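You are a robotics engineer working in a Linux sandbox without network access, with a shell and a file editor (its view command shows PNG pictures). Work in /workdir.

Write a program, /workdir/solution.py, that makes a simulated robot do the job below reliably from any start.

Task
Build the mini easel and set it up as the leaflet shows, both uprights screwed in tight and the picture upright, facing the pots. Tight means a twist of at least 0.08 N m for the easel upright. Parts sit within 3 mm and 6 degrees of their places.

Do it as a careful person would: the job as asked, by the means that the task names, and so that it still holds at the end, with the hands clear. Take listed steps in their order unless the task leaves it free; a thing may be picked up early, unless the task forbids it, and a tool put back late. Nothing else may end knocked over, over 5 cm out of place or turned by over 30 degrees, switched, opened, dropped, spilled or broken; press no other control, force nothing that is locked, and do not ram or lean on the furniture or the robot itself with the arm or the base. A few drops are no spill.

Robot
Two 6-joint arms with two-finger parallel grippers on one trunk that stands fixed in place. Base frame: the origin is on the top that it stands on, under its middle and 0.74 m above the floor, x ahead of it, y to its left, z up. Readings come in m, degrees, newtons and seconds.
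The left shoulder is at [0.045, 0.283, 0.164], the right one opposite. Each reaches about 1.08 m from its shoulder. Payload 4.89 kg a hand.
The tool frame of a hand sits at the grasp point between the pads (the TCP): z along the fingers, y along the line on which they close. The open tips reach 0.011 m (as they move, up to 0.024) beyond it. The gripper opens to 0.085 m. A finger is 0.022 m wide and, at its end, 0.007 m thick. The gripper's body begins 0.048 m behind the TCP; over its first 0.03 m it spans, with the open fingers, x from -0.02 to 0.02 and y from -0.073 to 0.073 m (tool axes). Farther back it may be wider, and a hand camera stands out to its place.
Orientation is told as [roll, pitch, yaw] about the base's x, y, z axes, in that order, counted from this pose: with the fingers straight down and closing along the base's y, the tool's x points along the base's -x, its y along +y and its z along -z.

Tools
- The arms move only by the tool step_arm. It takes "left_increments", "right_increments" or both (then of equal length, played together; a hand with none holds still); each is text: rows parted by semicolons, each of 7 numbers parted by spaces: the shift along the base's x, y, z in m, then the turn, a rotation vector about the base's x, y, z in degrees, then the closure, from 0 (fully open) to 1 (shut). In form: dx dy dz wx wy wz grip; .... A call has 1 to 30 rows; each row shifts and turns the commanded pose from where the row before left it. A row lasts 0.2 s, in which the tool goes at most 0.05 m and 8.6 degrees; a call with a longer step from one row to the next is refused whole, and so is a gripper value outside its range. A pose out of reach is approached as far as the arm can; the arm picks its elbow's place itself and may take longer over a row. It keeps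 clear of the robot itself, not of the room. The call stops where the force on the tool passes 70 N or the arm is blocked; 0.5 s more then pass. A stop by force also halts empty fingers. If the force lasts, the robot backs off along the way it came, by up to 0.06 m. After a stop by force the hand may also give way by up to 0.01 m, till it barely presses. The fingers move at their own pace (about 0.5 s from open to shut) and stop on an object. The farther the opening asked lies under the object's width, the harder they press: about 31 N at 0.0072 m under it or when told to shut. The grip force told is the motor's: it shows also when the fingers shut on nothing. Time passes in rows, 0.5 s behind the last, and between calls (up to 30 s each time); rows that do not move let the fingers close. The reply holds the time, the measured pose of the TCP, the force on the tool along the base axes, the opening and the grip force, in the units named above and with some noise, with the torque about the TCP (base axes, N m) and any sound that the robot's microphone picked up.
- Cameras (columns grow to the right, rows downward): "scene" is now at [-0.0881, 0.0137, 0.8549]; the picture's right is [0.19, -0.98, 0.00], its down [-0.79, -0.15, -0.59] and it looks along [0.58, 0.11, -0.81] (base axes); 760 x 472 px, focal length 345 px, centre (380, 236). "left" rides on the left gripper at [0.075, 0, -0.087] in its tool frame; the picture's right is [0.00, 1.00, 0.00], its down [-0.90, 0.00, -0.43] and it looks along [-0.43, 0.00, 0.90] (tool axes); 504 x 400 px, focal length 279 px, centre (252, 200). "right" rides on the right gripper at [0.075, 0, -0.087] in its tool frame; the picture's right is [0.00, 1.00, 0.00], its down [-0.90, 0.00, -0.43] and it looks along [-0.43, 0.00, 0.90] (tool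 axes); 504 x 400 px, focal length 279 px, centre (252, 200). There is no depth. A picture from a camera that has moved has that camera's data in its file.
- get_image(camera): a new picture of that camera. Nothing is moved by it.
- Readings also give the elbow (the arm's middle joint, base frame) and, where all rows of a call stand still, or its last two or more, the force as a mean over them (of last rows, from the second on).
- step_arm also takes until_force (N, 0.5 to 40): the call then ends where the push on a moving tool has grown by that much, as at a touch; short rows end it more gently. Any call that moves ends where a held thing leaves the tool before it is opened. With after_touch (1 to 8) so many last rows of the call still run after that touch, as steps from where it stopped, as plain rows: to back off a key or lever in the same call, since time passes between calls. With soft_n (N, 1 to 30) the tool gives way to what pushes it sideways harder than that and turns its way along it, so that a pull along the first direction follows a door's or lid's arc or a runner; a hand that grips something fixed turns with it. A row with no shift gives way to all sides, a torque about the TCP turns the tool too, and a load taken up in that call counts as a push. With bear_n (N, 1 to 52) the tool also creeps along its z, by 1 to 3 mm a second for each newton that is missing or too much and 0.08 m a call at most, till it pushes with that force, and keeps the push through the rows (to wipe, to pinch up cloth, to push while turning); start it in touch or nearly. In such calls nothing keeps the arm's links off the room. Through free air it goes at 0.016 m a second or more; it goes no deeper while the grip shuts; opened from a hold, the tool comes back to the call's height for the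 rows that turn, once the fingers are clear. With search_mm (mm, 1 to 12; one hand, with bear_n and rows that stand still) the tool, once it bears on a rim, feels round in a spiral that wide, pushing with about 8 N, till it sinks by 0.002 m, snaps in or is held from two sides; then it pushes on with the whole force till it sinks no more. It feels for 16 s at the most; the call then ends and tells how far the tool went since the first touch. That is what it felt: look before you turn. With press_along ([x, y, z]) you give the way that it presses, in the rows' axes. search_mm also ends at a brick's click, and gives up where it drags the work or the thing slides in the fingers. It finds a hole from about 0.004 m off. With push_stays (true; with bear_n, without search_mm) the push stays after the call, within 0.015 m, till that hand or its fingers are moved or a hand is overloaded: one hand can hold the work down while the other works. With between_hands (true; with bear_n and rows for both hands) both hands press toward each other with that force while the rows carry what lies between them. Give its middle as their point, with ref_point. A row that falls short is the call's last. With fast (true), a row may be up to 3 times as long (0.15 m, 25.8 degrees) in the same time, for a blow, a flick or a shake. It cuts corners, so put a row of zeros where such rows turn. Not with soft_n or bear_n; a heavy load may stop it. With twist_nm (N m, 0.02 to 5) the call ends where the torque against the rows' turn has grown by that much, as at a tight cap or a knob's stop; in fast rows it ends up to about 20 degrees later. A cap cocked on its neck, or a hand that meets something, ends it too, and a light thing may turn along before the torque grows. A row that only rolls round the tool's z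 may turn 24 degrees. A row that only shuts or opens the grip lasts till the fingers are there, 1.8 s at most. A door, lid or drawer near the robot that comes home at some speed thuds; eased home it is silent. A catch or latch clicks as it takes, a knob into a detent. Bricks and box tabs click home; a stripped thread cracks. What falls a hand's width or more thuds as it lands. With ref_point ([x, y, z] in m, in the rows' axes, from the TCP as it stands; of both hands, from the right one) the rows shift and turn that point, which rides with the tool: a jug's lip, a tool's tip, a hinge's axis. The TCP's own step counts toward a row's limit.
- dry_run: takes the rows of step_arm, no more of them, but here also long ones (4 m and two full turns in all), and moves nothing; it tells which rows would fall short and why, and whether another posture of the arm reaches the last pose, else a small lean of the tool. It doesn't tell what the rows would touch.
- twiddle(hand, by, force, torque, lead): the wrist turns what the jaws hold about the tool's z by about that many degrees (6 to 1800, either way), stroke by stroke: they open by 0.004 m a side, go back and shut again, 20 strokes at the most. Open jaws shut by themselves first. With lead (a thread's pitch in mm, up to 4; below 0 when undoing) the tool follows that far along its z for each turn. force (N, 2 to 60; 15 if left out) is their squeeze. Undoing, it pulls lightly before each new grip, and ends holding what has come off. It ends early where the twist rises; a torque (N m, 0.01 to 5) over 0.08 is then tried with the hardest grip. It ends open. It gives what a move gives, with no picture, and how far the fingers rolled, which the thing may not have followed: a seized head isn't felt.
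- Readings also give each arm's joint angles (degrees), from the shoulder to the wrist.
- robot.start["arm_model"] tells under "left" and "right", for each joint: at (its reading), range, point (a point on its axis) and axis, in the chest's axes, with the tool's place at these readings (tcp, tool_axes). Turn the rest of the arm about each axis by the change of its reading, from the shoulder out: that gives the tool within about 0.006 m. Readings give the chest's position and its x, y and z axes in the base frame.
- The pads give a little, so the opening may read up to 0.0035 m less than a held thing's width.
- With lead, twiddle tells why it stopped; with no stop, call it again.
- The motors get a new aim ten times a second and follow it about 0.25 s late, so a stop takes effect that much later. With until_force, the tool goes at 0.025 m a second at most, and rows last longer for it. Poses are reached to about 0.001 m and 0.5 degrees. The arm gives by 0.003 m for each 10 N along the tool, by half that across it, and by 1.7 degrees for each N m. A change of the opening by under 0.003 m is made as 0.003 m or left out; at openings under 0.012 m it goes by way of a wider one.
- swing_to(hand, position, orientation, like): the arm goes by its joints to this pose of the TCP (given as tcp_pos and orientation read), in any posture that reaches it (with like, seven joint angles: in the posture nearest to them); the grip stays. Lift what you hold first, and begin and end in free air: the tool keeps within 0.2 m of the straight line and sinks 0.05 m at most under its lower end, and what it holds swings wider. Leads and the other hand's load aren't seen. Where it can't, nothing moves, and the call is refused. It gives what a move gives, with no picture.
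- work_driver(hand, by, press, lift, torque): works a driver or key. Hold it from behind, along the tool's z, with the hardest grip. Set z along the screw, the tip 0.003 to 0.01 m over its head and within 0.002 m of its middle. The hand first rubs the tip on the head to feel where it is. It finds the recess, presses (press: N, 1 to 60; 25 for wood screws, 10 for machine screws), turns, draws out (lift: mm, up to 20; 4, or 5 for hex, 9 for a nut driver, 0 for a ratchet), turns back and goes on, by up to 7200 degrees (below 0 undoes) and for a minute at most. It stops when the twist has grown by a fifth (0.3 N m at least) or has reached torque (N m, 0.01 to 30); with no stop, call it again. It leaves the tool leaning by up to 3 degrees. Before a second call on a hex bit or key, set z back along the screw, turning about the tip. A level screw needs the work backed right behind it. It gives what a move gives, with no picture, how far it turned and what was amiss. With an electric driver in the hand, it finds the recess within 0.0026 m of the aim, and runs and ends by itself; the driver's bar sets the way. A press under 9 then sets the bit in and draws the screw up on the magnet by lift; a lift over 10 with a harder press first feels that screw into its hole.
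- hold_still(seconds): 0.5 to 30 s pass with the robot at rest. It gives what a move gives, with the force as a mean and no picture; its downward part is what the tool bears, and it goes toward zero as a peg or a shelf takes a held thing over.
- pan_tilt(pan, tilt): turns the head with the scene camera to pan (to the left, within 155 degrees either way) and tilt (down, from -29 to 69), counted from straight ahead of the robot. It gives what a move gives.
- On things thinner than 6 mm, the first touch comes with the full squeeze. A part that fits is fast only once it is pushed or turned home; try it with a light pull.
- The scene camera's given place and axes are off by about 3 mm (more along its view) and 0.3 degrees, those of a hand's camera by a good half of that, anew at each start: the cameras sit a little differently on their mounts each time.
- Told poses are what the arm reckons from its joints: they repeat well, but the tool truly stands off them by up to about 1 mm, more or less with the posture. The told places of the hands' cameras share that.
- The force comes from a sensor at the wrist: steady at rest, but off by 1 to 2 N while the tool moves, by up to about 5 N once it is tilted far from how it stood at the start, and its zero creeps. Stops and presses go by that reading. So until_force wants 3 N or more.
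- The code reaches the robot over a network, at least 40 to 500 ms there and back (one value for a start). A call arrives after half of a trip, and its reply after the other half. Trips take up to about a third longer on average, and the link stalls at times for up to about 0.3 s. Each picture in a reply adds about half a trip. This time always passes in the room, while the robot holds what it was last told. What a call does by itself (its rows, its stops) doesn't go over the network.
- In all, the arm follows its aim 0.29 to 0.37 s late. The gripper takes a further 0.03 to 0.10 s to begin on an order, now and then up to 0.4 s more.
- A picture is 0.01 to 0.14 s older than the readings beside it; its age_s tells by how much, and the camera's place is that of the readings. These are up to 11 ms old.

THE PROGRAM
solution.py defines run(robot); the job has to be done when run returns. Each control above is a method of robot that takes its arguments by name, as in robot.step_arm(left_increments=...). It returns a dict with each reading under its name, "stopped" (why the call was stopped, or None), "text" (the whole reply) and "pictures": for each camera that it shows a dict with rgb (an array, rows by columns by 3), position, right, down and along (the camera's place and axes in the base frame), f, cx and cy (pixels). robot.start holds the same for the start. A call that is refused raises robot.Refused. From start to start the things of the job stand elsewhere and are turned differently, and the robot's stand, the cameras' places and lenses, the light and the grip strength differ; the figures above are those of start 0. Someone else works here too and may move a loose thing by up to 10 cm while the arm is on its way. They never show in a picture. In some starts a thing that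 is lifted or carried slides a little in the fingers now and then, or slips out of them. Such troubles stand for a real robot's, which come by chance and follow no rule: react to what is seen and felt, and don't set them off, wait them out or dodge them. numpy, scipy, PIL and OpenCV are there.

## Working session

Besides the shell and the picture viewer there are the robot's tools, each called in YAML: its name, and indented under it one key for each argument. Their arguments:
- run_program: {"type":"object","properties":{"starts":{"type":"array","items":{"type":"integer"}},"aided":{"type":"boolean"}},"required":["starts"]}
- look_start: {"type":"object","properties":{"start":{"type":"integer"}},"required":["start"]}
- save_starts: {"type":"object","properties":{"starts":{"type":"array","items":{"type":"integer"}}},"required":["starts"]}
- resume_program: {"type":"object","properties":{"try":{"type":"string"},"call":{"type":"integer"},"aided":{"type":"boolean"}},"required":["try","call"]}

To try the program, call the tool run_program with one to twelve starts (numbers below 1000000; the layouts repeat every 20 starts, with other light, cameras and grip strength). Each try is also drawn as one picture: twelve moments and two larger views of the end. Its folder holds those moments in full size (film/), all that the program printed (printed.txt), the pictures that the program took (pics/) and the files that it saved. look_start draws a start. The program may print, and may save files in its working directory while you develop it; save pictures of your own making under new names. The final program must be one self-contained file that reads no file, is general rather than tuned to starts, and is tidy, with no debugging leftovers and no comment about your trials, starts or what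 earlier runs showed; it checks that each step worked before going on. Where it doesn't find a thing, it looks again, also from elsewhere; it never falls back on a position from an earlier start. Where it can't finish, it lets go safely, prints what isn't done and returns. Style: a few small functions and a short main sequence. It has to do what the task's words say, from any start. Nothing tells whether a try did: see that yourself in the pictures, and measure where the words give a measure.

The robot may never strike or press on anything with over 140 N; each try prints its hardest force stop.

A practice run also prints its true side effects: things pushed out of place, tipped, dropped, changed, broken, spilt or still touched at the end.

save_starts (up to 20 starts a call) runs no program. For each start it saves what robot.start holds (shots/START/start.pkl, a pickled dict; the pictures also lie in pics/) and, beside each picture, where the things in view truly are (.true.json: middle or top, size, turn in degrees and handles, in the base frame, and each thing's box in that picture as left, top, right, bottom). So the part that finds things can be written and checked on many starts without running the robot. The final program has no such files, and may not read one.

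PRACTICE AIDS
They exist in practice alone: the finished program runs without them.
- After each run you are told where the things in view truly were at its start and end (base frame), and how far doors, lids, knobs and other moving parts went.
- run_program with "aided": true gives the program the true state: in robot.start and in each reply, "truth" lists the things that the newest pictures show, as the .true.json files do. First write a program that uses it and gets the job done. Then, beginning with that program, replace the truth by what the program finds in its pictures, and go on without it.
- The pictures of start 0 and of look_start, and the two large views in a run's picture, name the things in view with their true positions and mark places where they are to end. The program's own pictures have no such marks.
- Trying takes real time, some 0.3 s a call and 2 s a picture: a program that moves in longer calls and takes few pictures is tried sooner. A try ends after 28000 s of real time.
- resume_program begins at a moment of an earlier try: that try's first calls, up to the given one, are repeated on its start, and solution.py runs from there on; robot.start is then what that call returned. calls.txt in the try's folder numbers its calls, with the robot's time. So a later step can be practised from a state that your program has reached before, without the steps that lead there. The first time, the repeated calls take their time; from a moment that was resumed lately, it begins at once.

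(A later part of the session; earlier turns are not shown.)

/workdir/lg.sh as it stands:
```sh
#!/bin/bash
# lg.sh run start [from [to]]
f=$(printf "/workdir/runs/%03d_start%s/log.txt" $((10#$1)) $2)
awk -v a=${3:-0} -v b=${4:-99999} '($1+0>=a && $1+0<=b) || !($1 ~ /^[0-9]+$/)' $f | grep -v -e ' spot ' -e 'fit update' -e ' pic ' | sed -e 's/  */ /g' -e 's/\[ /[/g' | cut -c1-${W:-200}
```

```bash
cd /workdir && cat src/d_arm.py src/b_parts.py; cat t45.py; ls runs | tail -30
```

```text
# ---------------------------------------------------------------- moving

def camera_pose(picture):
    turned = np.column_stack([picture[key] for key in ('right', 'down', 'along')])
    return pose(Rotation.from_matrix(turned).as_matrix(), 1000 * np.array(picture['position']))


class Arm:
    """One arm: its readings, the room that it has, and its moves."""

    def __init__(self, robot, name):
        self.robot, self.name, self.side = robot, name, 1 if name == 'left' else -1
        self.held, self.hold = None, None   # the thing in the fingers and its pose in the tool frame
        self.other, self.width = None, 85
        self.mishaps = []                   # the tool poses at which something went wrong
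        self.read(robot.start)
        self.home = shift(500, self.side * 330, 380) @ DOWN
        self.eye = inv(self.pose) @ camera_pose(robot.start['pictures'][name])
        self.mount = SAME                   # how far the camera truly sits from its told place

    def read(self, reply):
        turned = Rotation.from_euler('xyz', reply[self.name + '_orientation'], degrees=True)
        self.pose = pose(turned.as_matrix(), 1000 * np.array(reply[self.name + '_tcp_pos'])) @ DOWN
        self.opening = 1000 * reply[self.name + '_opening']
        self.force = np.array(reply[self.name + '_wrist_force'])
        if self.held and self.opening < self.grip_width - 4.5:
            self.held.pose, self.held = None, None
        if self.held:
            self.held.pose = self.pose @ self.hold

    def call(self, control, **arguments):
        """Calls a control of the robot and reads the reply."""
        try:
            reply = getattr(self.robot, control)(**arguments)
        except self.robot.Refused as refusal:
            raise Trouble('a move was refused: %s' % refusal)
        held = self.held
        self.read(reply)
        if held and not self.held:
            raise Slipped('the %s slipped out of the fingers' % held.name)
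        return reply

    def unfold(self):
        """Brings an arm that starts in an unusual posture into the usual one, by way of standing upright."""
        start = self.robot.start
        model, joints = start['arm_model'][self.name], start[self.name + '_joint angles']
        if norm(self.balls(self.pose)[0][22] - 1000 * np.array(start[self.name + '_elbow'])) < 40:
            return
        stations = np.array([joints, (joints[0], -15, 0, 40, 25, 90, joints[0]), (0, -15, 0, 40, 25, 90, 0), (0, -20, 0, 80, 60, 90, 0)])
        for joints in np.concatenate([np.linspace(*pair, 5)[1:] for pair in zip(stations, stations[1:])]):
            tool = SAME
            for point, axis, change in zip(np.array(model['point']), np.array(model['axis']), joints - model['at']):
                tool = tool @ shift(*point) @ turn(axis, change) @ shift(*-point)
            tool = shift(*start['chest position']) @ tool @ pose(np.transpose(model['tool_axes']), model['tcp']) @ DOWN
            with suppress(Trouble):
                self.call('swing_to', hand=self.name, position=list(tool[:3, 3]), like=list(joints),
                          orientation=list(Rotation.from_matrix(tool[:3, :3]).as_euler('xyz', degrees=True)))

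    def balls(self, tool):
        """The arm with its wrist and camera at this tool pose, coarsely."""
        centres, radii = arm_balls(self.side, tool[None])[:2]
        return np.vstack([centres[0], apply(tool, [(0, 0, -130), (70, 0, -100), (-40, 0, -100)])]), np.r_[radii, 45, 35, 22]

    def room(self, tools, things, opening=None, load=None, beside=None, snug=False):
        """For each tool pose, the least room left to things, the table, both arms and the joints' limits.

        load: points of a held thing in the tool frame; beside: the other arm's tool pose, if not the present one.
        The arm's links count their room threefold, and with snug so do the finger tips.
        """
        tools = np.reshape(tools, (-1, 4, 4))
        links, sizes, _, slack = arm_balls(self.side, tools)
        hand = hand_balls(round(np.clip(self.width if opening is None else opening, 0, 85)))
        weights = np.r_[np.full(len(sizes), 3), np.where(snug & (hand[:, 2] > -10), 3, 1)]
        if load is not None:
            hand = np.vstack([hand, np.column_stack([load, np.full(len(load), 2)])])
            weights = np.r_[weights, np.ones(len(load))]
        centres, radii = np.hstack([links, apply(tools, hand[:, :3])]), np.r_[sizes, hand[:, 3]]
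        beside = self.other.pose if beside is None else beside
        free = gaps(centres, radii, [*things, hand_at(beside, self.other.opening)]) * weights
        few, (others, other_radii) = np.r_[0:len(sizes), len(sizes):len(radii):7], self.other.balls(beside)
        apart = cdist(centres[:, few].reshape(-1, 3), others).reshape(len(tools), len(few), -1) - other_radii - radii[few, None]
        ends = few[len(sizes) - 7:]
        own = norm(centres[:, ends, None] - links[:, None, :18], axis=-1) - sizes[:18] - radii[ends, None]
        return np.min([3 * slack, free.min(1), apart.min((1, 2)), own.min((1, 2)) - 25], axis=0)

    def doubts(self, tools):
        """For each tool pose, how often something went wrong in a like one."""
        return sum((norm(tools[:, :2, 3] - mishap[:2, 3], axis=1) < 30) & (norm(tools[:, :3, :3] - mishap[:3, :3], axis=(1, 2)) < 0.6)
                   for mishap in self.mishaps)

    def leg(self, start, end, pace=40):
        """The poses from start to end that keep the wrist's roll within its range, or None."""
        for poses in sorted((glide(start, end, laps, pace) for laps in (0, -1, 1)), key=len):
            roll = arm_balls(self.side, np.concatenate([start[None], poses]))[2]
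            if np.abs(np.diff(roll)).max() < 40:
                return poses

    def ways(self, start, goal):
        """Chains of poses from start to goal: straight, over the things, by a place in between, or by a side step."""
        def over(first, last, height, *midway):
            lifted = [shift(z=max(0, height - frame[2, 3])) @ frame for frame in (first, last)]
            return [first, lifted[0], *midway, lifted[1], last]

        heights = np.arange(min(start[2, 3], goal[2, 3]) + 45, 520, 45)
        yield [start, goal]
        for height in heights:
            yield over(start, goal, height)
        for height, (x, y), like in product(heights[::2], [(620, 150), (480, 330)], (start, goal)):
            yield over(start, goal, height, shift(x, self.side * y, height) @ turn(Z, heading(like @ turn(Z, 90)) - 90) @ turn(X, 180))
        for *step, height in np.random.default_rng(0).uniform(-1, 1, (80, 7)) * (160, 160, 80, 30, 30, 30, 250):
            yield [start, *over(stepped(start, step), goal, 250 + height)]
            yield [*over(start, stepped(goal, step), 250 + height), goal]

    def route(self, goal, things):
        """The first way to the goal with ample room, else the roomiest free one, else None."""
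        things = [thing for thing in things if thing is not self.held]
        load = apply(self.hold, self.held.skin) if self.held else None
        ends, best = np.array([self.pose, goal]), (-np.inf, None)
        end_room = self.room(ends, things, load=load)

        def spare(first, last):
            """How much room a leg lacks: 25 mm are wanted, but less near the ends of the route."""
            poses = self.leg(first, last, 15)
            if poses is None:
                return -np.inf
            room = self.room(poses, things, load=load)
            wanted = (end_room - 3 + 0.15 * norm(poses[:, None, :3, 3] - ends[:, :3, 3], axis=-1)).min(1)
            return (room - np.minimum(25, wanted)).min() if room.min() >= min(3, end_room[0] - 1) else -np.inf

        for rank, way in enumerate(self.ways(*ends)):
            pairs, worth = [(a, b) for a, b in zip(way, way[1:]) if not np.allclose(a, b)] or [ends], -rank / 20
            if worth <= best[0]:
                break
            for pair in pairs:
                worth = min(worth, spare(*pair) - rank / 20) if worth > best[0] else -np.inf
            if worth > best[0]:
                best = worth, np.concatenate([self.leg(*pair) for pair in pairs])
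        return best[1]

    def play(self, poses, **guards):
        """Sends the poses as rows, and tells why the arm stopped early, if it did."""
        grip = np.clip(1 - self.width / 85, 0, 1)
        for first in range(0, len(poses), 30):
            path = [self.pose, *poses[first:first + 30]]
            rows = [np.r_[between(a, b) * ([0.001] * 3 + [1] * 3), grip] for a, b in zip(path, path[1:])]
            text = '; '.join(' '.join('%.6f' % value for value in row) for row in rows)
            stopped = self.call('step_arm', **{self.name + '_increments': text}, **guards)['stopped']
            if stopped:
                return stopped

    def line(self, goal, pace=40, **guards):
        return self.play(glide(self.pose, goal, pace=pace), **guards)

    def settle(self, goal):
        """Comes down on a near pose in slow moves, for the arm ignores very small corrections. Tells whether it got there."""
        if self.pose[2, 3] < goal[2, 3] + 6:
            self.line(shift(z=7) @ goal, 10)
        return not (self.line(shift(z=3) @ goal, 3, until_force=8) or self.line(goal, 2))

    def travel(self, goal, things):
        """Goes to the goal round the things, and tells whether there was a way."""
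        poses = self.route(goal, things)
        if poses is None:
            return False
        stopped = self.play(poses)
        miss = between(self.pose, goal)
        if stopped or norm(miss[:3]) > 8 or norm(miss[3:]) > 4:
            raise Trouble('the %s arm did not get there (%s)' % (self.name, stopped))
        return True

    def fingers(self, width):
        self.width = width
        self.play([self.pose])

    def take(self, thing, width):
        """Shuts the fingers, and tells whether they hold something of that width."""
        self.fingers(0)
        if width - min(4.5, width * 0.7) < self.opening < width + 3:
            self.held, self.hold, self.grip_width = thing, inv(self.pose) @ thing.pose, width
        return self.held is thing

    def release(self, spare=14):
        self.held = None
        self.fingers(self.opening + spare)

    def sight(self, tool, points, things):
        """The share of the points that the camera would show from this tool pose, clear of the fingers."""
        camera = tool @ self.eye
        x, y, depth = apply(inv(camera), points).T
        seen = (np.abs(x) < 0.85 * depth) & (y > -0.68 * depth) & (y < 0.13 * depth)
        for thing in things:
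            frame = tool @ self.hold if thing is self.held else thing.pose
            for solid in thing.solids:
                seen &= ~solid.hides(frame, camera[:3, 3], points)
        return seen.mean()


def viewpoint(target, distance, yaw=0, tilt=0):
    """The tool pose that shows the target well, from that distance."""
    return shift(*target) @ turn(Z, yaw) @ turn(Y, tilt) @ DOWN @ shift(0.2 * distance - 75, 0, 87 - distance)


# ---------------------------------------------------------------- the kit

# The parts have their origin underneath and stand as in the finished easel, whose front is -y.
BASE_TOP, ROD_LENGTH, STUD_LENGTH, PITCH = 26, 222, 7, 1.25
ROD_TOP = BASE_TOP + ROD_LENGTH

# The leaflet's steps in their order: each part's place on the base, and how far above it the way is free.
STEPS = {
    'upright 1': ((-55, 45, BASE_TOP), STUD_LENGTH),
    'upright 2': ((55, 45, BASE_TOP), STUD_LENGTH),
    'collar 1': ((-55, 45, BASE_TOP), ROD_TOP - BASE_TOP),
    'collar 2': ((55, 45, BASE_TOP), ROD_TOP - BASE_TOP),
    'ledge': ((0, 45, 50), ROD_TOP - 50),
    'canvas': ((0, 26.2, 72), ROD_TOP - 72),
    'clamp': ((0, 45, 202), ROD_TOP - 202 + 8),
    'crest': ((0, 45, 237), ROD_TOP - 237),
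    'beaker': ((-75, -40, 16), 10),
    'tub': ((75, -40, 16), 10),
}


def finger_tip(opening):
    """How far the finger tips reach beyond the TCP."""
    return np.sqrt(57.5 ** 2 - (opening / 2 - 5.5) ** 2) - 33


def grasp(point, width, tilt=0, yaw=0, beyond=0):
    """A grasp across y whose finger tips end beyond the point; a positive tilt lifts the camera."""
    return shift(*point) @ turn(Z, yaw) @ turn(Y, tilt) @ DOWN @ shift(z=beyond - finger_tip(width)), width


def make_parts():
    def bores(height, radius, xs=(-55, 55)):
        return [(x, 0, z, radius, facing) for x in xs for z, facing in ((height, 1), (0, -1))]

    def from_above(xs, y, z, width, tilts=(0,), roll=0):
        """Grasps across a long part that is rolled so, with the finger tips down to z."""
        return [(turn(X, -roll) @ grasp((x * way, y, z + 11 * abs(np.sin(np.radians(tilt)))), width, tilt, 90 - 90 * way)[0], width)
                for tilt in tilts for x in xs for way in (1, -1)]

    def rolled(*rolls):
        return [SAME] + [turn(X, roll) for roll in rolls]

    spins, ends, leans = [turn(Z, yaw) for yaw in range(0, 360, 15)], (45, -45), (0, 30, -30)
    lying = turn(Y, 90)
    sockets = [(*STEPS[name][0][:2], BASE_TOP, radius, 1)
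               for name, radius in (('upright 1', 4), ('upright 2', 4), ('beaker', 22.75), ('tub', 22.75))]
    arch = [(x, y, z) for x, rise, _ in circle(72)[:21] for y in (-14, 14) for z in (0, 16 + rise * 16 / 72)]
    stretcher = [(x * (90 - a), y * (8.5 - b), 65 + z * (65 - c)) for x, y, z in product((-1, 1), repeat=3) for a, b, c in 1.2 * (1 - np.eye(3))]
    rod = dict(solids=[lathed([(8, 0), (8, ROD_LENGTH - 6), (5, ROD_LENGTH)], 'wood'),
                       lathed([(3, -STUD_LENGTH), (4, 1 - STUD_LENGTH), (4, 0)], 'steel')],
               mark=(0, 0, -3), rests=[lying], levels=(11, 26), twins=spins,
               grasps=[grasp((0, 0, ROD_LENGTH - 33), 16), *[grasp((0, 0, z), 16, 90, beyond=depth) for z in (110, 75, 40, 15, 200) for depth in (11, 6)]])
    collar = dict(solids=[lathed([(22, 0), (22, 24)], 'green')], holes=bores(24, 8.3, [0]), rests=[SAME, lying],
                  twins=spins + [spin @ shift(z=24) @ turn(X, 180) for spin in spins],
                  grasps=[grasp((0, 0, z), 44, tilt, beyond=8.5) for z, tilt in [*product((19, 23), (55, 65)), (14, 0), (16, 30), (12, 90)]])
    pot = dict(rests=[SAME, lying, turn(X, 180)], twins=spins,
               grasps=[grasp((0, 0, 39), 44, tilt, beyond=13) for tilt in (15, 30, -15, -30, 45, -45, 60)]
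               + [grasp((0, 0, z), 44, tilt, beyond=13) for z, tilt in ((23, 90), (23, -90), (14, 130), (14, -130))])
    parts = [
        Thing('base', [block((-120, 120), (-75, 75), (0, BASE_TOP), 'wood')], sockets, levels=[0]),
        Thing('canvas', [Solid(stretcher, 'white')], mark=(0, -9, 35), rests=rolled(90, -90), levels=(7, 26),
              grasps=from_above([-12], 0, 78, 17, (0, 15, 25)) + from_above([-12], 0, 100, 17, (0, 25, -25))),
        Thing('ledge', [block((-90, 90), (-36, 18), (0, 22), 'wood'), block((-90, 90), (-36, -29.5), (20, 31), 'wood')],
              bores(22, 8.6), rests=rolled(190, 90, -90), levels=(21, 4),
              grasps=from_above([41], -9, 3.5, 54, (55, 62)) + from_above(ends, 9, -17, 54, leans, 180)
              + from_above(ends, -11, -10, 22, leans, 90) + from_above(ends, 15.5, 10, 31, leans, -90)
              + from_above([0], -32.75, 22.5, 6.5) + from_above(ends, -9, 4, 54)),
        Thing('crest', [Solid(arch, 'wood')], rests=rolled(90, 180), levels=(23, 4), twins=[SAME, turn(Z, 180)],
              grasps=(from_above((0, -25), 0, 6, 28, (0, 20, -20)) + from_above(ends[::-1], 0, 6, 28, leans)
                      + from_above(ends, 0, -22, 28, leans, 180) + from_above((30, -30), -15.5, -9, 31, leans, 90)
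                      + from_above((30, -30), 15.5, -9, 31, leans, -90))[::2]),
        Thing('upright 1', **rod), Thing('upright 2', **rod),
        Thing('clamp', [block((-72, 72), (-37, 14), (0, 12), 'green'), block((-25, 25), (-37, -32), (-8, 2), 'green')],
              bores(12, 8.8), rests=rolled(180, 90, -90),
              grasps=from_above((0, 25, -25, 50), -11.5, 2.5, 51, (0, 20, -20)) + from_above(ends, 11.5, -9.5, 51, leans, 180)
              + from_above(ends, -6, -12, 12, leans, 90) + from_above(ends, 6, 10, 12, leans, -90)),
        Thing('collar 1', **collar), Thing('collar 2', **collar),
        Thing('beaker', [lathed([(21, 0), (22, 1.5), (22, 55)], 'blue')], [(0, 0, 55, 19, 1)], **pot),
        Thing('tub', [lathed([(21, 0), (22, 1.5), (22, 35)], 'pink'), lathed([(23, 35), (23, 45), (21.5, 46.5)], 'white')], **pot),
    ]
    return {part.name: part for part in parts}


def make_leaflet():
    """The leaflet on its stand, with grasps along its upper edge."""
    panel = shift(0, -96.5, 0) @ turn(X, -30)
    grasps = [grasp((x, 1.5, 290), 3, tilt, yaw, beyond=8)
              for x in (0, -70, 70, -180, 180) for tilt in (-60, -30, 0, 30, 60) for yaw in (0, 180)]
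    return Thing('leaflet', [block((-210, 210), (-96.5, 96.5), (0, 3), 'white'),
                             block((-210, 210), (0, 3), (0, 305), 'white', panel)],
                 levels=[0], grasps=[(panel @ tool, width) for tool, width in grasps])


def make_boards():
    """The boards that the kit is laid out on, each counted from the table under the part that marks it."""
    cradles = [block((x - 4, x + 4), (46, 121), (9, 25)) for x in (-70, 70)]
    rails = [block((-115, 20), (y - 4, y + 4), (9, 21)) for y in (-103, -184)]
    return {'ledge': Thing('board', [block((-140, 140), (-116, 124), (-20, 9)), *cradles]),
            'canvas': Thing('board', [block((-120, 120), (-248, 32), (-20, 9)), block((-60, 60), (-16, 16), (9, 25)), *rails])}


def make_room(edge):
    """The robot's middle post and, counted from the table's right edge, the pillar, the low wall and the socket bar."""
    walls = [block((186, 342), (-150, -6), (-100, 1000), 'white'), block((160, 390), (-400, -120), (-100, 330), 'white')]
    return [Thing('post', [lathed([(55, 0), (55, 240)])]).at(SAME), Thing('pillar', walls).at(shift(y=edge)),
            Thing('bar', [block((-180, -134), (0, 750), (0, 250))]).at(shift(y=edge))]
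"""the state at a measure that ended at call n: t45.py run.start n name"""
from st import *

def measured(run,n,name):
    b,r,views,e=state(run,n); p=b.parts[name]; ev=pickle.load(open(r+'/events.pkl','rb'))[0]
    es=[e for e in ev if e['n']<=n and e['who']=='refined' and e['name']==name]; es=[e for e in es if e['n']==es[-1]['n']]
    e=max(es,key=lambda e:e['r'][1]); p.pose=e['after']; b.seated=[b.parts[k] for k in list(STEPS)[:list(STEPS).index(name)]]
    return b,p,[view_of(r,k,views,e['mounts']) for k in e['views']]
if __name__=='__main__':
    run,n,name=sys.argv[1],int(sys.argv[2]),sys.argv[3]
    b,p,V=measured(run,n,name); print('local',show(inv(b.base.pose)@p.pose))
    grid([draw(v,b.things(),1,True,True,[p]) for v in V],3)
    explain(b,p)
028_start206
028_start207
028_start208
028_start209
028_start210
028_start211
029_start212
029_start213
029_start214
029_start215
029_start216
029_start217
029_start218
029_start219
029_start220
029_start221
029_start222
029_start223
030_start300
030_start301
030_start302
030_start303
030_start304
030_start305
030_start306
030_start307
030_start308
030_start309
030_start312
030_start313
```

```bash
cd /workdir && cat st.py; cat src/x_debug.py; W=220 ./lg.sh 030 307 290 345
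```

```text
"""a Bench in the state of a logged event"""
from ov import *
import mock
def state(run,n=None):
    r=rundir(run); ev,views=pickle.load(open(r+'/events.pkl','rb'))
    e=[e for e in ev if n is None or e['n']<=n][-1]
    b=Bench(mock.Mock(int(run.split('.')[1])%20)); P=e['poses']
    for k,t in b.parts.items(): t.pose=P.get(k)
    b.leaflet.pose=P['leaflet']; b.edge=P['bar'][1,3]; b.fixtures=make_room(b.edge)
    for t,k in zip(make_boards().values(),[k for k in P if 'board' in k]): t.pose=P[k]; b.fixtures.append(t)
    for a in b.arms: a.pose=a.home=viewpoint((480,a.side*330,0),470,0,12)
    return b,r,views,e
def why(bench,arm,part,tool,way,opening):
    steps=np.array([shift(*way*s) for s in np.linspace(0,1,int(norm(way)/30)+2)]); tools=steps@tool
    r={t.name+str(round(t.pose[1,3]))*(t.name=='board'):arm.room(tools,[t],opening,beside=shift(0,-arm.side*900,600)@DOWN,snug=True).min() for t in bench.things(part)}
    r['none']=arm.room(tools,[],opening,beside=arm.other.home,snug=True).min()-0.01
    k=sorted(r,key=r.get)[:2]; return ' '.join('%s %.0f'%(a,r[a]) for a in k)
def explain(bench,part):
    print(part.name,show(part.pose))
    for arm in bench.arms:
        for tool,width in part.grasps:
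            pk=part.pose@part.twins@tool
            rp=[arm.room(np.array([shift(*LIFT*s) for s in np.linspace(0,1,4)])@t,bench.things(part),width+10,beside=arm.other.home,snug=True).min() for t in pk]
            print(arm.name,'tilt %.0f'%angle(tool[:3,2],-Z),'| pick',why(bench,arm,part,pk[np.argmax(rp)],LIFT,width+10))


# ================================================================ development wrapper
import pickle, sys, time, traceback
_log = open('log.txt', 'w'); _events = []; _state = {'n': 0, 't': 0, 'truth': [], 'bench': None}
np.set_printoptions(precision=1, suppress=True, linewidth=200)
def _say(*a): _log.write('%3d %6.1f ' % (_state['n'], _state['t']) + ' '.join(map(str, a)) + '\n'); _log.flush()
def _show(T): return 'None' if T is None else '(%.1f %.1f %.1f) y%.1f l%.1f' % (*T[:3, 3], heading(T), angle(T[:3, 2], Z))
class _Robot:
    def __init__(s, r): s.r, s.start, s.Refused = r, r.start, r.Refused
    def __getattr__(s, name):
        def call(**k):
            _state['n'] += 1
            try: rep = getattr(s.r, name)(**k)
            except s.Refused as e: _say('REFUSED', name, e); raise
            _state['t'] = rep.get('time', _state['t'])
            if name == 'get_image': _state['truth'] = rep.get('truth') or []; _say('pic', k['camera']); return rep
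            a = k.get('hand') or ('left' if 'left_increments' in k else 'right' if 'right_increments' in k else None)
            extra = [l for l in rep['text'].split('\n') if not l.startswith(('time', 'left_', 'right_', 'chest', 'head pan', 'left joints', 'right joints'))]
            f = sys._getframe(1); chain = []
            while f and len(chain) < 7: chain.append(f.f_code.co_name); f = f.f_back
            who = '<'.join(c for c in chain if c not in ('call', 'play', 'persist', 'run', '_run', 'install', 'go', 'wrapped', 'travel', 'reach'))[:34]
            extra = [l for l in extra if not l.startswith('stopped in row')] + (['STOP ' + rep['stopped'][:60]] if rep.get('stopped') else [])
            for h in ([a] if a else ['left', 'right']):
                _say(name[:4], h[0], who, len(k.get(h + '_increments', '').split(';')), {q: v for q, v in k.items() if 'incr' not in q and q != 'hand'} or '',
                     1000 * np.array(rep[h + '_tcp_pos']), np.array(rep[h + '_orientation']), 'F', np.array(rep[h + '_wrist_force']), 'op %.1f' % (1000 * rep[h + '_opening']), ' | '.join(extra).replace('; the commanded pose is now the measured one', '')[:200])
            return rep
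        return call
def _snapshot():
    b = _state['bench']
    return {t.name + ('' if t.name != 'board' else str(i)): t.pose for i, t in enumerate(b.things())}
_fit = fit
def fit(group, views, things, spread, reach=12, pivot=None, calibrate=False):
    before = group[0].pose
    r = _fit(group, views, things, spread, reach, pivot, calibrate)
    t = group[0]; key = {'canvas': 'posy'}.get(t.name, t.name.split()[0])
    near = [1000 * np.array(u['centre']) for u in _state['truth'] if key in u['name'] and 'board' not in u['name']]
    err = min((t.centre() - c for c in near), key=norm) if near else ''
    who = sys._getframe(1).f_code.co_name
    if who != 'refine': _say('  fit', who, t.name, [v.key for v in views], '%.2f %.2f' % r, _show(t.pose), 'moved', between(before, t.pose), 'err', err, as_step(views[0].arm.mount) if calibrate else '')
    _events.append(dict(n=_state['n'], who=who, name=t.name, views=[v.key for v in views], before=before, after=t.pose, r=r, poses=_snapshot(), mounts=[a.mount for a in _state['bench'].arms], spread=spread, reach=reach, pivot=pivot))
    return r
_refine = refine
def refine(thing, views, things, spreads, reach):
    r = _refine(thing, views, things, spreads, reach); key = {'canvas': 'posy'}.get(thing.name, thing.name.split()[0])
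    near = [1000 * np.array(u['centre']) for u in _state['truth'] if key in u['name'] and 'board' not in u['name']]
    _say('  refine', thing.name, [v.key for v in views], '%.2f %.2f' % r, _show(thing.pose), 'mark %.2f' % right_way_round(thing, views), 'err', min((thing.centre() - c for c in near), key=norm) if near else '')
    _events.append(dict(n=_state['n'], who='refined', name=thing.name, views=[v.key for v in views], after=thing.pose, r=r, poses=_snapshot(), mounts=[a.mount for a in _state['bench'].arms]))
    return r
_spot = spot
def spot(thing, rest, *a):
    for r in _spot(thing, rest, *a): _say('  spot', thing.name, '%.2f' % r[1], _show(r[0])); yield r
_picture = Bench.picture; _views = {}
def _pic(self, arm=None):
    _state['bench'] = self
    v = _picture(self, arm); v.key = '%03d_%s' % (_state['n'], arm.name if arm else 'scene')
    _views[v.key] = dict(tools=[a.pose for a in self.arms], openings=[a.opening for a in self.arms], tone=v.tone, held=[a.held and a.held.name for a in self.arms], poses=_snapshot())
    return v
Bench.picture = _pic
_init = Trouble.__init__
def _trouble(self, *a): _say('TROUBLE', *a); _init(self, *a)
Trouble.__init__ = _trouble
_run = run
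def run(robot):
    t0 = time.process_time()
    try: _run(_Robot(robot))
    except Exception: traceback.print_exc(file=_log); _log.flush(); print('CRASH', traceback.format_exc()[-300:])
    pickle.dump((_events, _views), open('events.pkl', 'wb'))
    print('calls', _state['n'], 'time', _state['t'], 'cpu %.0f' % (time.process_time() - t0))
290 929.5 step r _dropping<fingers<build_in 1 [478.9 -75.6 228.4] [0.3 24.4 -86.3] F [-0.2 0. -0.7] op 65.6 
291 931.6 step r _dropping<line<build_in 7 [478.6 -75.5 320.8] [-0.1 23.9 -86.5] F [-0.3 -0.2 -1. ] op 65.6 
292 933.4 step r _dropping<<genexpr> 5 [475.9 -129.7 292.4] [-0.3 40.3 -90.3] F [0. 0.2 -2.1] op 65.6 
294 936.2 step r _dropping<<genexpr> 10 [475.2 -9.2 346.3] [-0.1 -15.3 -89.9] F [-0.9 -0.8 0.8] op 65.6 
295 936.2 fit measure_easel base ['293_right', '295_right'] 0.97 1.43 (508.6 -15.2 -0.7) y93.5 l0.1 moved [-0.2 -0.5 0. 0. 0. 0.1] err [0.6 0.8 -0.7] 
295 936.2 fit measure_easel base ['293_right', '295_right'] 0.97 1.43 (508.6 -15.2 -0.6) y93.5 l0.1 moved [-0. 0. 0. 0. 0. -0.] err [0.6 0.8 -0.6] 
295 936.2 fit confirm clamp ['293_right', '295_right'] 0.92 1.37 (464.2 -18.0 201.0) y93.4 l0.3 moved [0.4 0.3 -0.4 0.2 0.1 -0.1] err [0.7 -0.3 -1. ] 
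295 936.2 fit confirm clamp ['293_right', '295_right'] 0.97 1.43 (464.2 -17.9 201.0) y93.4 l0.4 moved [-0. 0. -0. 0.1 0.1 -0. ] err [0.7 -0.3 -1.1] 
296 941.0 step r _dropping<<genexpr><park 15 [540.8 -331.3 377.8] [0.2 12.3 -0.2] F [-0.8 -0.3 0.1] op 65.6 
297 943.3 step l _dropping<<genexpr> 8 [564.8 294.5 177.9] [-0.2 -14.9 0. ] F [0.6 0.3 0.6] op 0.0 
299 946.2 step l _dropping<<genexpr> 10 [682.1 294.3 122.7] [0.2 40.1 0. ] F [-0.1 -0.4 -0.6] op 0.0 
301 950.1 step l _dropping<<genexpr> 15 [570.9 406.2 122.2] [-0.1 40. 90. ] F [-0.1 0.4 -0.2] op 0.0 
302 950.1 refine crest ['298_left', '300_left', '302_left'] 0.95 1.76 (571.4 293.5 20.9) y178.2 l0.0 mark 0.50 err [-0.6 0.5 -0.1]
302 950.1 refine crest ['298_left', '300_left', '302_left'] 0.95 1.76 (571.4 293.5 20.9) y178.2 l0.0 mark 0.50 err [-0.6 0.5 -0.1]
302 950.1 refine crest ['298_left', '300_left', '302_left'] 0.95 1.76 (571.4 293.5 20.9) y178.2 l0.0 mark 0.50 err [-0.6 0.5 -0.1]
302 950.1 refine crest ['298_left', '300_left', '302_left'] 0.95 1.76 (571.4 293.5 20.9) y178.2 l0.0 mark 0.50 err [-0.6 0.5 -0.1]
302 950.1 refine crest ['298_left', '300_left', '302_left'] 0.59 1.22 (611.6 292.4 21.4) y-1.6 l0.0 mark 0.50 err [39.6 -0.6 0.4]
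302 950.1 refine crest ['298_left', '300_left', '302_left'] 0.58 1.21 (611.5 292.3 21.4) y-1.6 l0.0 mark 0.50 err [39.5 -0.7 0.4]
302 950.1 refine crest ['298_left', '300_left', '302_left'] 0.56 1.17 (532.1 294.6 21.3) y178.4 l0.0 mark 0.50 err [-39.9 1.6 0.3]
302 950.1 refine crest ['298_left', '300_left', '302_left'] 0.59 1.16 (531.0 293.7 20.0) y178.2 l2.2 mark 0.50 err [-40.9 1.3 -1. ]
302 950.1 refine crest ['298_left', '300_left', '302_left'] 0.59 1.22 (571.7 307.3 35.1) y-1.7 l90.0 mark 0.50 err [-0.8 -1.7 -1.9]
302 950.1 refine crest ['298_left', '300_left', '302_left'] 0.64 1.24 (572.1 306.4 30.7) y-1.8 l85.5 mark 0.50 err [-0.4 -2.5 -5. ]
302 950.1 refine crest ['298_left', '300_left', '302_left'] 0.46 1.02 (531.4 308.5 35.4) y-1.5 l90.0 mark 0.50 err [-41. -0.5 -1.6]
302 950.1 refine crest ['298_left', '300_left', '302_left'] 0.46 1.02 (531.3 308.5 35.3) y-1.5 l90.0 mark 0.50 err [-41.1 -0.5 -1.7]
302 950.1 refine crest ['298_left', '300_left', '302_left'] 0.46 1.02 (611.6 306.1 35.3) y-1.9 l90.0 mark 0.50 err [39. -2.9 -1.7]
302 950.1 refine crest ['298_left', '300_left', '302_left'] 0.46 1.02 (611.5 306.1 35.3) y-1.9 l90.0 mark 0.50 err [39. -2.9 -1.7]
302 950.1 refine crest ['298_left', '300_left', '302_left'] 0.70 1.32 (569.6 293.6 49.6) y178.2 l176.4 mark 0.50 err [-2.3 -0.3 -3.4]
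302 950.1 refine crest ['298_left', '300_left', '302_left'] 0.72 1.36 (569.6 293.5 49.8) y-1.7 l177.2 mark 0.50 err [-2.4 -0.3 -3.2]
302 950.1 refine crest ['298_left', '300_left', '302_left'] 0.65 1.31 (609.9 292.2 51.6) y-1.9 l180.0 mark 0.50 err [37.9 -0.8 -1.4]
302 950.1 refine crest ['298_left', '300_left', '302_left'] 0.66 1.32 (609.9 292.2 51.5) y-1.9 l180.0 mark 0.50 err [37.9 -0.8 -1.5]
302 950.1 refine crest ['298_left', '300_left', '302_left'] 0.57 1.19 (526.3 294.8 51.6) y178.3 l180.0 mark 0.50 err [-45.7 1.8 -1.4]
302 950.1 refine crest ['298_left', '300_left', '302_left'] 0.57 1.19 (526.2 294.6 51.5) y178.5 l180.0 mark 0.50 err [-45.8 1.6 -1.5]
302 950.1 refine crest ['298_left', '300_left', '302_left'] 0.95 1.76 (571.4 293.5 20.6) y-1.8 l0.0 mark 0.50 err [-0.6 0.5 -0.4]
302 950.1 refine crest ['298_left', '300_left', '302_left'] 0.95 1.76 (571.4 293.5 20.9) y-1.8 l0.0 mark 0.50 err [-0.6 0.5 -0.1]
302 950.1 refine crest ['298_left', '300_left', '302_left'] 0.59 1.15 (531.3 293.1 17.0) y-1.5 l7.6 mark 0.50 err [-42.6 1. -4.1]
302 950.1 refine crest ['298_left', '300_left', '302_left'] 0.60 1.17 (531.6 292.5 16.5) y-1.5 l9.7 mark 0.50 err [-42.7 0.8 -4.7]
302 950.1 refine crest ['298_left', '300_left', '302_left'] 0.62 1.21 (609.6 290.8 16.5) y-2.2 l9.3 mark 0.50 err [40.1 -1.5 -4.7]
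302 950.1 refine crest ['298_left', '300_left', '302_left'] 0.58 1.21 (611.5 292.3 21.1) y-1.6 l0.0 mark 0.50 err [39.5 -0.7 0.1]
302 950.1 refine crest ['298_left', '300_left', '302_left'] 0.61 1.24 (571.9 307.3 33.9) y-1.7 l90.0 mark 0.50 err [-0.5 -1.7 -3.1]
302 950.1 refine crest ['298_left', '300_left', '302_left'] 0.64 1.23 (572.1 306.4 30.6) y-1.7 l85.3 mark 0.50 err [-0.3 -2.5 -5.1]
302 950.1 refine crest ['298_left', '300_left', '302_left'] 0.39 0.92 (535.1 309.5 19.5) y-1.8 l90.0 mark 0.50 err [-37.4 0.5 -17.5]
302 950.1 refine crest ['298_left', '300_left', '302_left'] 0.38 0.90 (536.0 309.5 19.5) y-1.8 l90.0 mark 0.50 err [-36.5 0.5 -17.5]
302 950.1 refine crest ['298_left', '300_left', '302_left'] 0.42 0.90 (616.5 306.2 29.2) y-1.5 l90.6 mark 0.50 err [44. -2.8 -7.9]
302 950.1 refine crest ['298_left', '300_left', '302_left'] 0.45 1.01 (612.1 306.0 35.0) y-2.0 l90.0 mark 0.50 err [39.6 -3. -2. ]
302 950.1 refine crest ['298_left', '300_left', '302_left'] 0.64 1.29 (570.9 293.4 39.8) y-1.7 l180.0 mark 0.50 err [-1.1 0.4 -13.2]
302 950.1 refine crest ['298_left', '300_left', '302_left'] 0.64 1.29 (570.9 293.4 39.9) y-1.7 l180.0 mark 0.50 err [-1.1 0.4 -13.1]
302 950.1 refine crest ['298_left', '300_left', '302_left'] 0.55 1.15 (530.6 294.7 48.9) y-1.9 l180.0 mark 0.50 err [-41.4 1.7 -4.1]
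302 950.1 refine crest ['298_left', '300_left', '302_left'] 0.62 1.26 (532.1 294.5 51.3) y-1.6 l180.0 mark 0.50 err [-39.9 1.5 -1.7]
302 950.1 refine crest ['298_left', '300_left', '302_left'] 0.68 1.30 (613.3 292.1 49.0) y-1.9 l176.3 mark 0.50 err [40.7 -1.7 -4. ]
302 950.1 refine crest ['298_left', '300_left', '302_left'] 0.66 1.33 (610.2 292.1 51.3) y-1.9 l180.0 mark 0.50 err [38.2 -0.9 -1.7]
303 967.9 step l _dropping<<genexpr><fetch 16 [571. 294.1 121.4] [0. 0.1 -1.9] F [0.4 0. 0.3] op 46.4 
304 967.9 fit find_again crest ['304_left'] 1.00 1.33 (570.9 293.5 20.9) y178.3 l0.0 moved [-0.4 -0. -0. -0. -0. 0.2] err [-1.1 0.5 -0.1] 
304 967.9 fit find_again crest ['304_left'] 1.00 1.33 (571.0 293.5 20.9) y178.3 l0.0 moved [0.1 -0. -0. -0. -0. -0. ] err [-1. 0.5 -0.1] 
305 969.4 step l _dropping<line<close_in<fetch 3 [571.1 293. 99.7] [0. -0.2 -1.5] F [0.7 -0.9 1.3] op 46.4 
306 972.8 step l _dropping<close_in<fetch 9 {'until_force': 7} [571.2 293.7 50.5] [0. -0.1 -1.5] F [-0.2 -0.1 0.8] op 46.4 
307 973.9 step l _dropping<fingers<take<close_in<fe 1 [571.1 293.7 50.6] [0. -0.2 -1.5] F [-0.3 0.3 1.5] op 28.1 
308 976.0 step l _dropping<line<fetch 7 [571. 293.6 121. ] [0. 0.2 -1.5] F [-0.2 0.5 -0.6] op 28.1 
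309 979.6 step l _dropping<<genexpr> 14 [634.4 -18.3 326.6] [-0.1 -0.2 -86.6] F [0. 0. -0.7] op 28.1 
309 979.6 DROPPING crest (634.2 -18.2 296.9) y93.2 l0.1
310 980.7 step l _dropping<<genexpr> 1 [634.3 -18.2 326.6] [-0.1 -0.2 -86.5] F [-0.1 0.1 0.1] op 58.5 heard: thud
311 982.0 step l _dropping<<genexpr> 1 [634.3 -18.2 326.5] [-0.1 -0.2 -86.5] F [-0.1 0.3 0. ] op 0.0 
311 982.0 TROUBLE the crest slipped out of the fingers
312 985.5 step l _dropping<<genexpr><park 14 [540.5 329.7 378.3] [0. 12. -0.3] F [-0.2 -0.5 0.4] op 0.0 
315 985.5 refine crest ['313_left', '314_right', '315_scene'] 0.92 1.56 (513.4 -116.5 23.4) y4.9 l0.0 mark 0.50 err [-5.6 -90.5 -2.6]
315 985.5 refine crest ['313_left', '314_right', '315_scene'] 1.00 1.58 (512.1 -102.1 35.0) y4.2 l87.9 mark 0.50 err [-5.7 -92.1 -6.5]
315 985.5 refine crest ['313_left', '314_right', '315_scene'] 0.87 1.40 (513.6 -117.7 51.0) y6.0 l176.9 mark 0.50 err [-5.9 -92.4 -7. ]
315 985.5 refine crest ['313_left', '314_right', '315_scene'] 1.00 1.70 (513.0 -121.5 3.4) y3.5 l0.0 mark 0.50 err [-6. -95.5 -22.6]
315 985.5 refine crest ['313_left', '314_right', '315_scene'] 0.95 1.67 (571.9 -59.4 5.7) y94.4 l4.1 mark 0.50 err [51.9 -34. -20.3]
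315 985.5 refine crest ['313_left', '314_right', '315_scene'] 1.00 1.67 (513.9 -135.7 17.8) y-176.6 l90.0 mark 0.50 err [-6. -93.7 -24.2]
315 985.5 refine crest ['313_left', '314_right', '315_scene'] 0.95 1.59 (516.2 -121.3 35.0) y3.1 l180.0 mark 0.50 err [-2.8 -95.3 -23. ]
315 985.5 refine crest ['313_left', '314_right', '315_scene'] 0.98 1.74 (569.7 -58.9 37.4) y93.7 l180.0 mark 0.50 err [50.7 -32.9 -20.6]
316 994.1 step r _dropping<<genexpr> 15 [513.6 -227.8 125.7] [-0.4 40. -90. ] F [-0.1 -0.5 -1.5] op 65.6 
318 996.4 step r _dropping<<genexpr> 7 [457.7 -213.5 126.4] [0. 39.9 -120.1] F [0.2 -0.2 -0.9] op 65.6 
320 1003.3 step r _dropping<<genexpr> 30 [520.4 -162.9 226.3] [0.1 2.6 62.7] F [-1. -0.4 0.3] op 65.6 
321 1006.6 step r _dropping<<genexpr> 13 [550.2 -138.8 253.1] [-0.2 -14.9 150.1] F [-0.5 -0.6 -0.5] op 65.6 
322 1006.6 refine crest ['317_right', '319_right', '322_right'] 0.81 1.24 (513.1 -113.0 19.5) y-177.0 l9.1 mark 0.50 err [-8.4 -87.6 -6.7]
322 1006.6 refine crest ['317_right', '319_right', '322_right'] 0.73 1.23 (512.0 -111.1 17.4) y-176.1 l0.0 mark 0.50 err [-7. -85.1 -8.6]
322 1006.6 refine crest ['317_right', '319_right', '322_right'] 0.85 1.42 (513.0 -124.3 12.8) y-178.0 l5.8 mark 0.50 err [-7. -99.6 -13.3]
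322 1006.6 refine crest ['317_right', '319_right', '322_right'] 0.95 1.60 (511.9 -123.0 7.4) y-176.7 l0.0 mark 0.50 err [-7.1 -97. -18.6]
322 1006.6 refine crest ['317_right', '319_right', '322_right'] 0.85 1.42 (514.1 -139.0 21.4) y-177.3 l81.6 mark 0.50 err [-5.7 -97.2 -18.3]
322 1006.6 refine crest ['317_right', '319_right', '322_right'] 0.98 1.59 (513.8 -136.4 16.7) y-177.6 l85.9 mark 0.50 err [-5.9 -94.5 -24.2]
322 1006.6 refine crest ['317_right', '319_right', '322_right'] 0.68 1.15 (515.5 -124.5 49.6) y-176.7 l169.1 mark 0.50 err [-6.5 -98.9 -8.1]
322 1006.6 refine crest ['317_right', '319_right', '322_right'] 0.80 1.39 (513.0 -123.3 39.7) y-177.2 l180.0 mark 0.50 err [-6. -97.3 -18.3]
322 1006.6 refine crest ['317_right', '319_right', '322_right'] 1.00 1.67 (516.7 -121.5 3.7) y3.4 l0.0 mark 0.50 err [-2.3 -95.5 -22.3]
322 1006.6 refine crest ['317_right', '319_right', '322_right'] 1.00 1.68 (516.7 -121.5 3.5) y3.4 l0.0 mark 0.50 err [-2.3 -95.5 -22.5]
322 1006.6 refine crest ['317_right', '319_right', '322_right'] 0.98 1.59 (513.7 -136.2 16.4) y-177.7 l86.4 mark 0.50 err [-6. -94.3 -24.6]
322 1006.6 refine crest ['317_right', '319_right', '322_right'] 0.98 1.59 (513.7 -136.2 16.3) y-177.7 l86.3 mark 0.50 err [-6. -94.3 -24.7]
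322 1006.6 refine crest ['317_right', '319_right', '322_right'] 0.86 1.45 (514.8 -121.6 34.2) y2.8 l180.0 mark 0.50 err [-4.2 -95.6 -23.8]
322 1006.6 refine crest ['317_right', '319_right', '322_right'] 0.87 1.46 (514.9 -121.5 34.0) y2.8 l180.0 mark 0.50 err [-4.1 -95.5 -24. ]
322 1006.6 TROUBLE no grasp of the crest has room
323 1017.5 step r _dropping<<genexpr><park 23 [542. -329.9 379.3] [0. 11.9 -0.4] F [-0.5 -0.2 -0.2] op 65.6 
327 1023.0 step r _dropping<<genexpr> 19 [462. -217.5 105.3] [0.6 40.1 -119.6] F [-0.4 -0.4 -0.4] op 65.6 
329 1030.2 step r _dropping<<genexpr> 30 [617.1 -151.1 150.5] [-0.1 0.5 57.6] F [-0.4 -0.5 0.5] op 65.6 
330 1034.2 step r _dropping<<genexpr> 16 [524.3 -124.1 161.2] [-0.3 -15. 150. ] F [-0.3 -0.4 -0.4] op 65.6 
332 1035.2 step r _dropping<<genexpr> 1 [523.2 -124. 160. ] [0.2 -14.7 149.8] F [0.1 -0.4 -0.2] op 65.6 
333 1035.2 refine crest ['328_right', '331_right', '333_right'] 0.99 1.65 (516.1 -121.6 3.5) y3.5 l0.0 mark 0.50 err [-2.9 -95.6 -22.5]
333 1035.2 refine crest ['328_right', '331_right', '333_right'] 0.99 1.66 (516.1 -121.6 3.5) y3.5 l0.0 mark 0.50 err [-2.9 -95.6 -22.5]
333 1035.2 refine crest ['328_right', '331_right', '333_right'] 0.86 1.38 (519.3 -139.4 29.7) y-178.6 l83.5 mark 0.50 err [-0.4 -97.5 -10.4]
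333 1035.2 refine crest ['328_right', '331_right', '333_right'] 0.94 1.56 (519.2 -135.9 19.2) y-176.5 l90.0 mark 0.50 err [-0.8 -93.9 -22.8]
333 1035.2 refine crest ['328_right', '331_right', '333_right'] 0.99 1.66 (516.0 -121.7 3.6) y3.5 l0.0 mark 0.50 err [-3. -95.7 -22.4]
333 1035.2 refine crest ['328_right', '331_right', '333_right'] 0.99 1.65 (516.1 -121.6 3.5) y3.5 l0.0 mark 0.50 err [-2.9 -95.6 -22.5]
333 1035.2 refine crest ['328_right', '331_right', '333_right'] 0.96 1.60 (517.6 -135.5 17.2) y-176.5 l90.0 mark 0.50 err [-2.3 -93.5 -24.8]
333 1035.2 refine crest ['328_right', '331_right', '333_right'] 0.96 1.60 (517.6 -135.5 17.1) y-176.6 l90.0 mark 0.50 err [-2.3 -93.5 -24.9]
333 1035.2 refine crest ['328_right', '331_right', '333_right'] 0.92 1.49 (512.1 -124.4 32.9) y1.9 l172.0 mark 0.50 err [-5.4 -96.8 -24.9]
333 1035.2 refine crest ['328_right', '331_right', '333_right'] 0.92 1.51 (512.2 -124.5 31.1) y2.3 l172.2 mark 0.50 err [-5.7 -96.6 -26.7]
333 1035.2 TROUBLE no grasp of the crest has room
334 1046.2 step r _dropping<<genexpr><park 23 [540.5 -330.4 378.3] [0. 11.8 0.1] F [-0.6 -0.6 -0.4] op 65.6 
338 1051.8 step r _dropping<<genexpr> 19 [457.5 -217.6 106.5] [0.3 40. -119.8] F [-0.1 -0.4 -1. ] op 65.6 
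340 1053.8 step r _dropping<<genexpr> 6 [513.5 -233.5 106.1] [-0.2 39.9 -90.1] F [-0.2 -0.3 -1.8] op 65.6 
342 1060.7 step r _dropping<<genexpr> 30 [530.9 -168.7 221.4] [-0.2 -7.4 91. ] F [-0.7 -0.2 0. ] op 65.6 
343 1062.4 step r _dropping<<genexpr> 5 [535.2 -159. 233.3] [0.2 -15. 119.9] F [-0.9 -0.7 -0.6] op 65.6 
344 1062.4 refine crest ['339_right', '341_right', '344_right'] 0.99 1.58 (512.4 -122.1 4.9) y-177.9 l4.8 mark 0.50 err [-7.5 -97.1 -21.1]
344 1062.4 refine crest ['339_right', '341_right', '344_right'] 0.99 1.57 (512.4 -122.1 5.0) y-178.0 l5.0 mark 0.50 err [-7.6 -97.1 -21.1]
344 1062.4 TROUBLE no grasp of the crest has room
345 1070.6 step r _dropping<<genexpr><park 19 [540. -330.2 377.4] [0.1 12. 0.1] F [-0.4 -0.7 -0.1] op 65.6 
```

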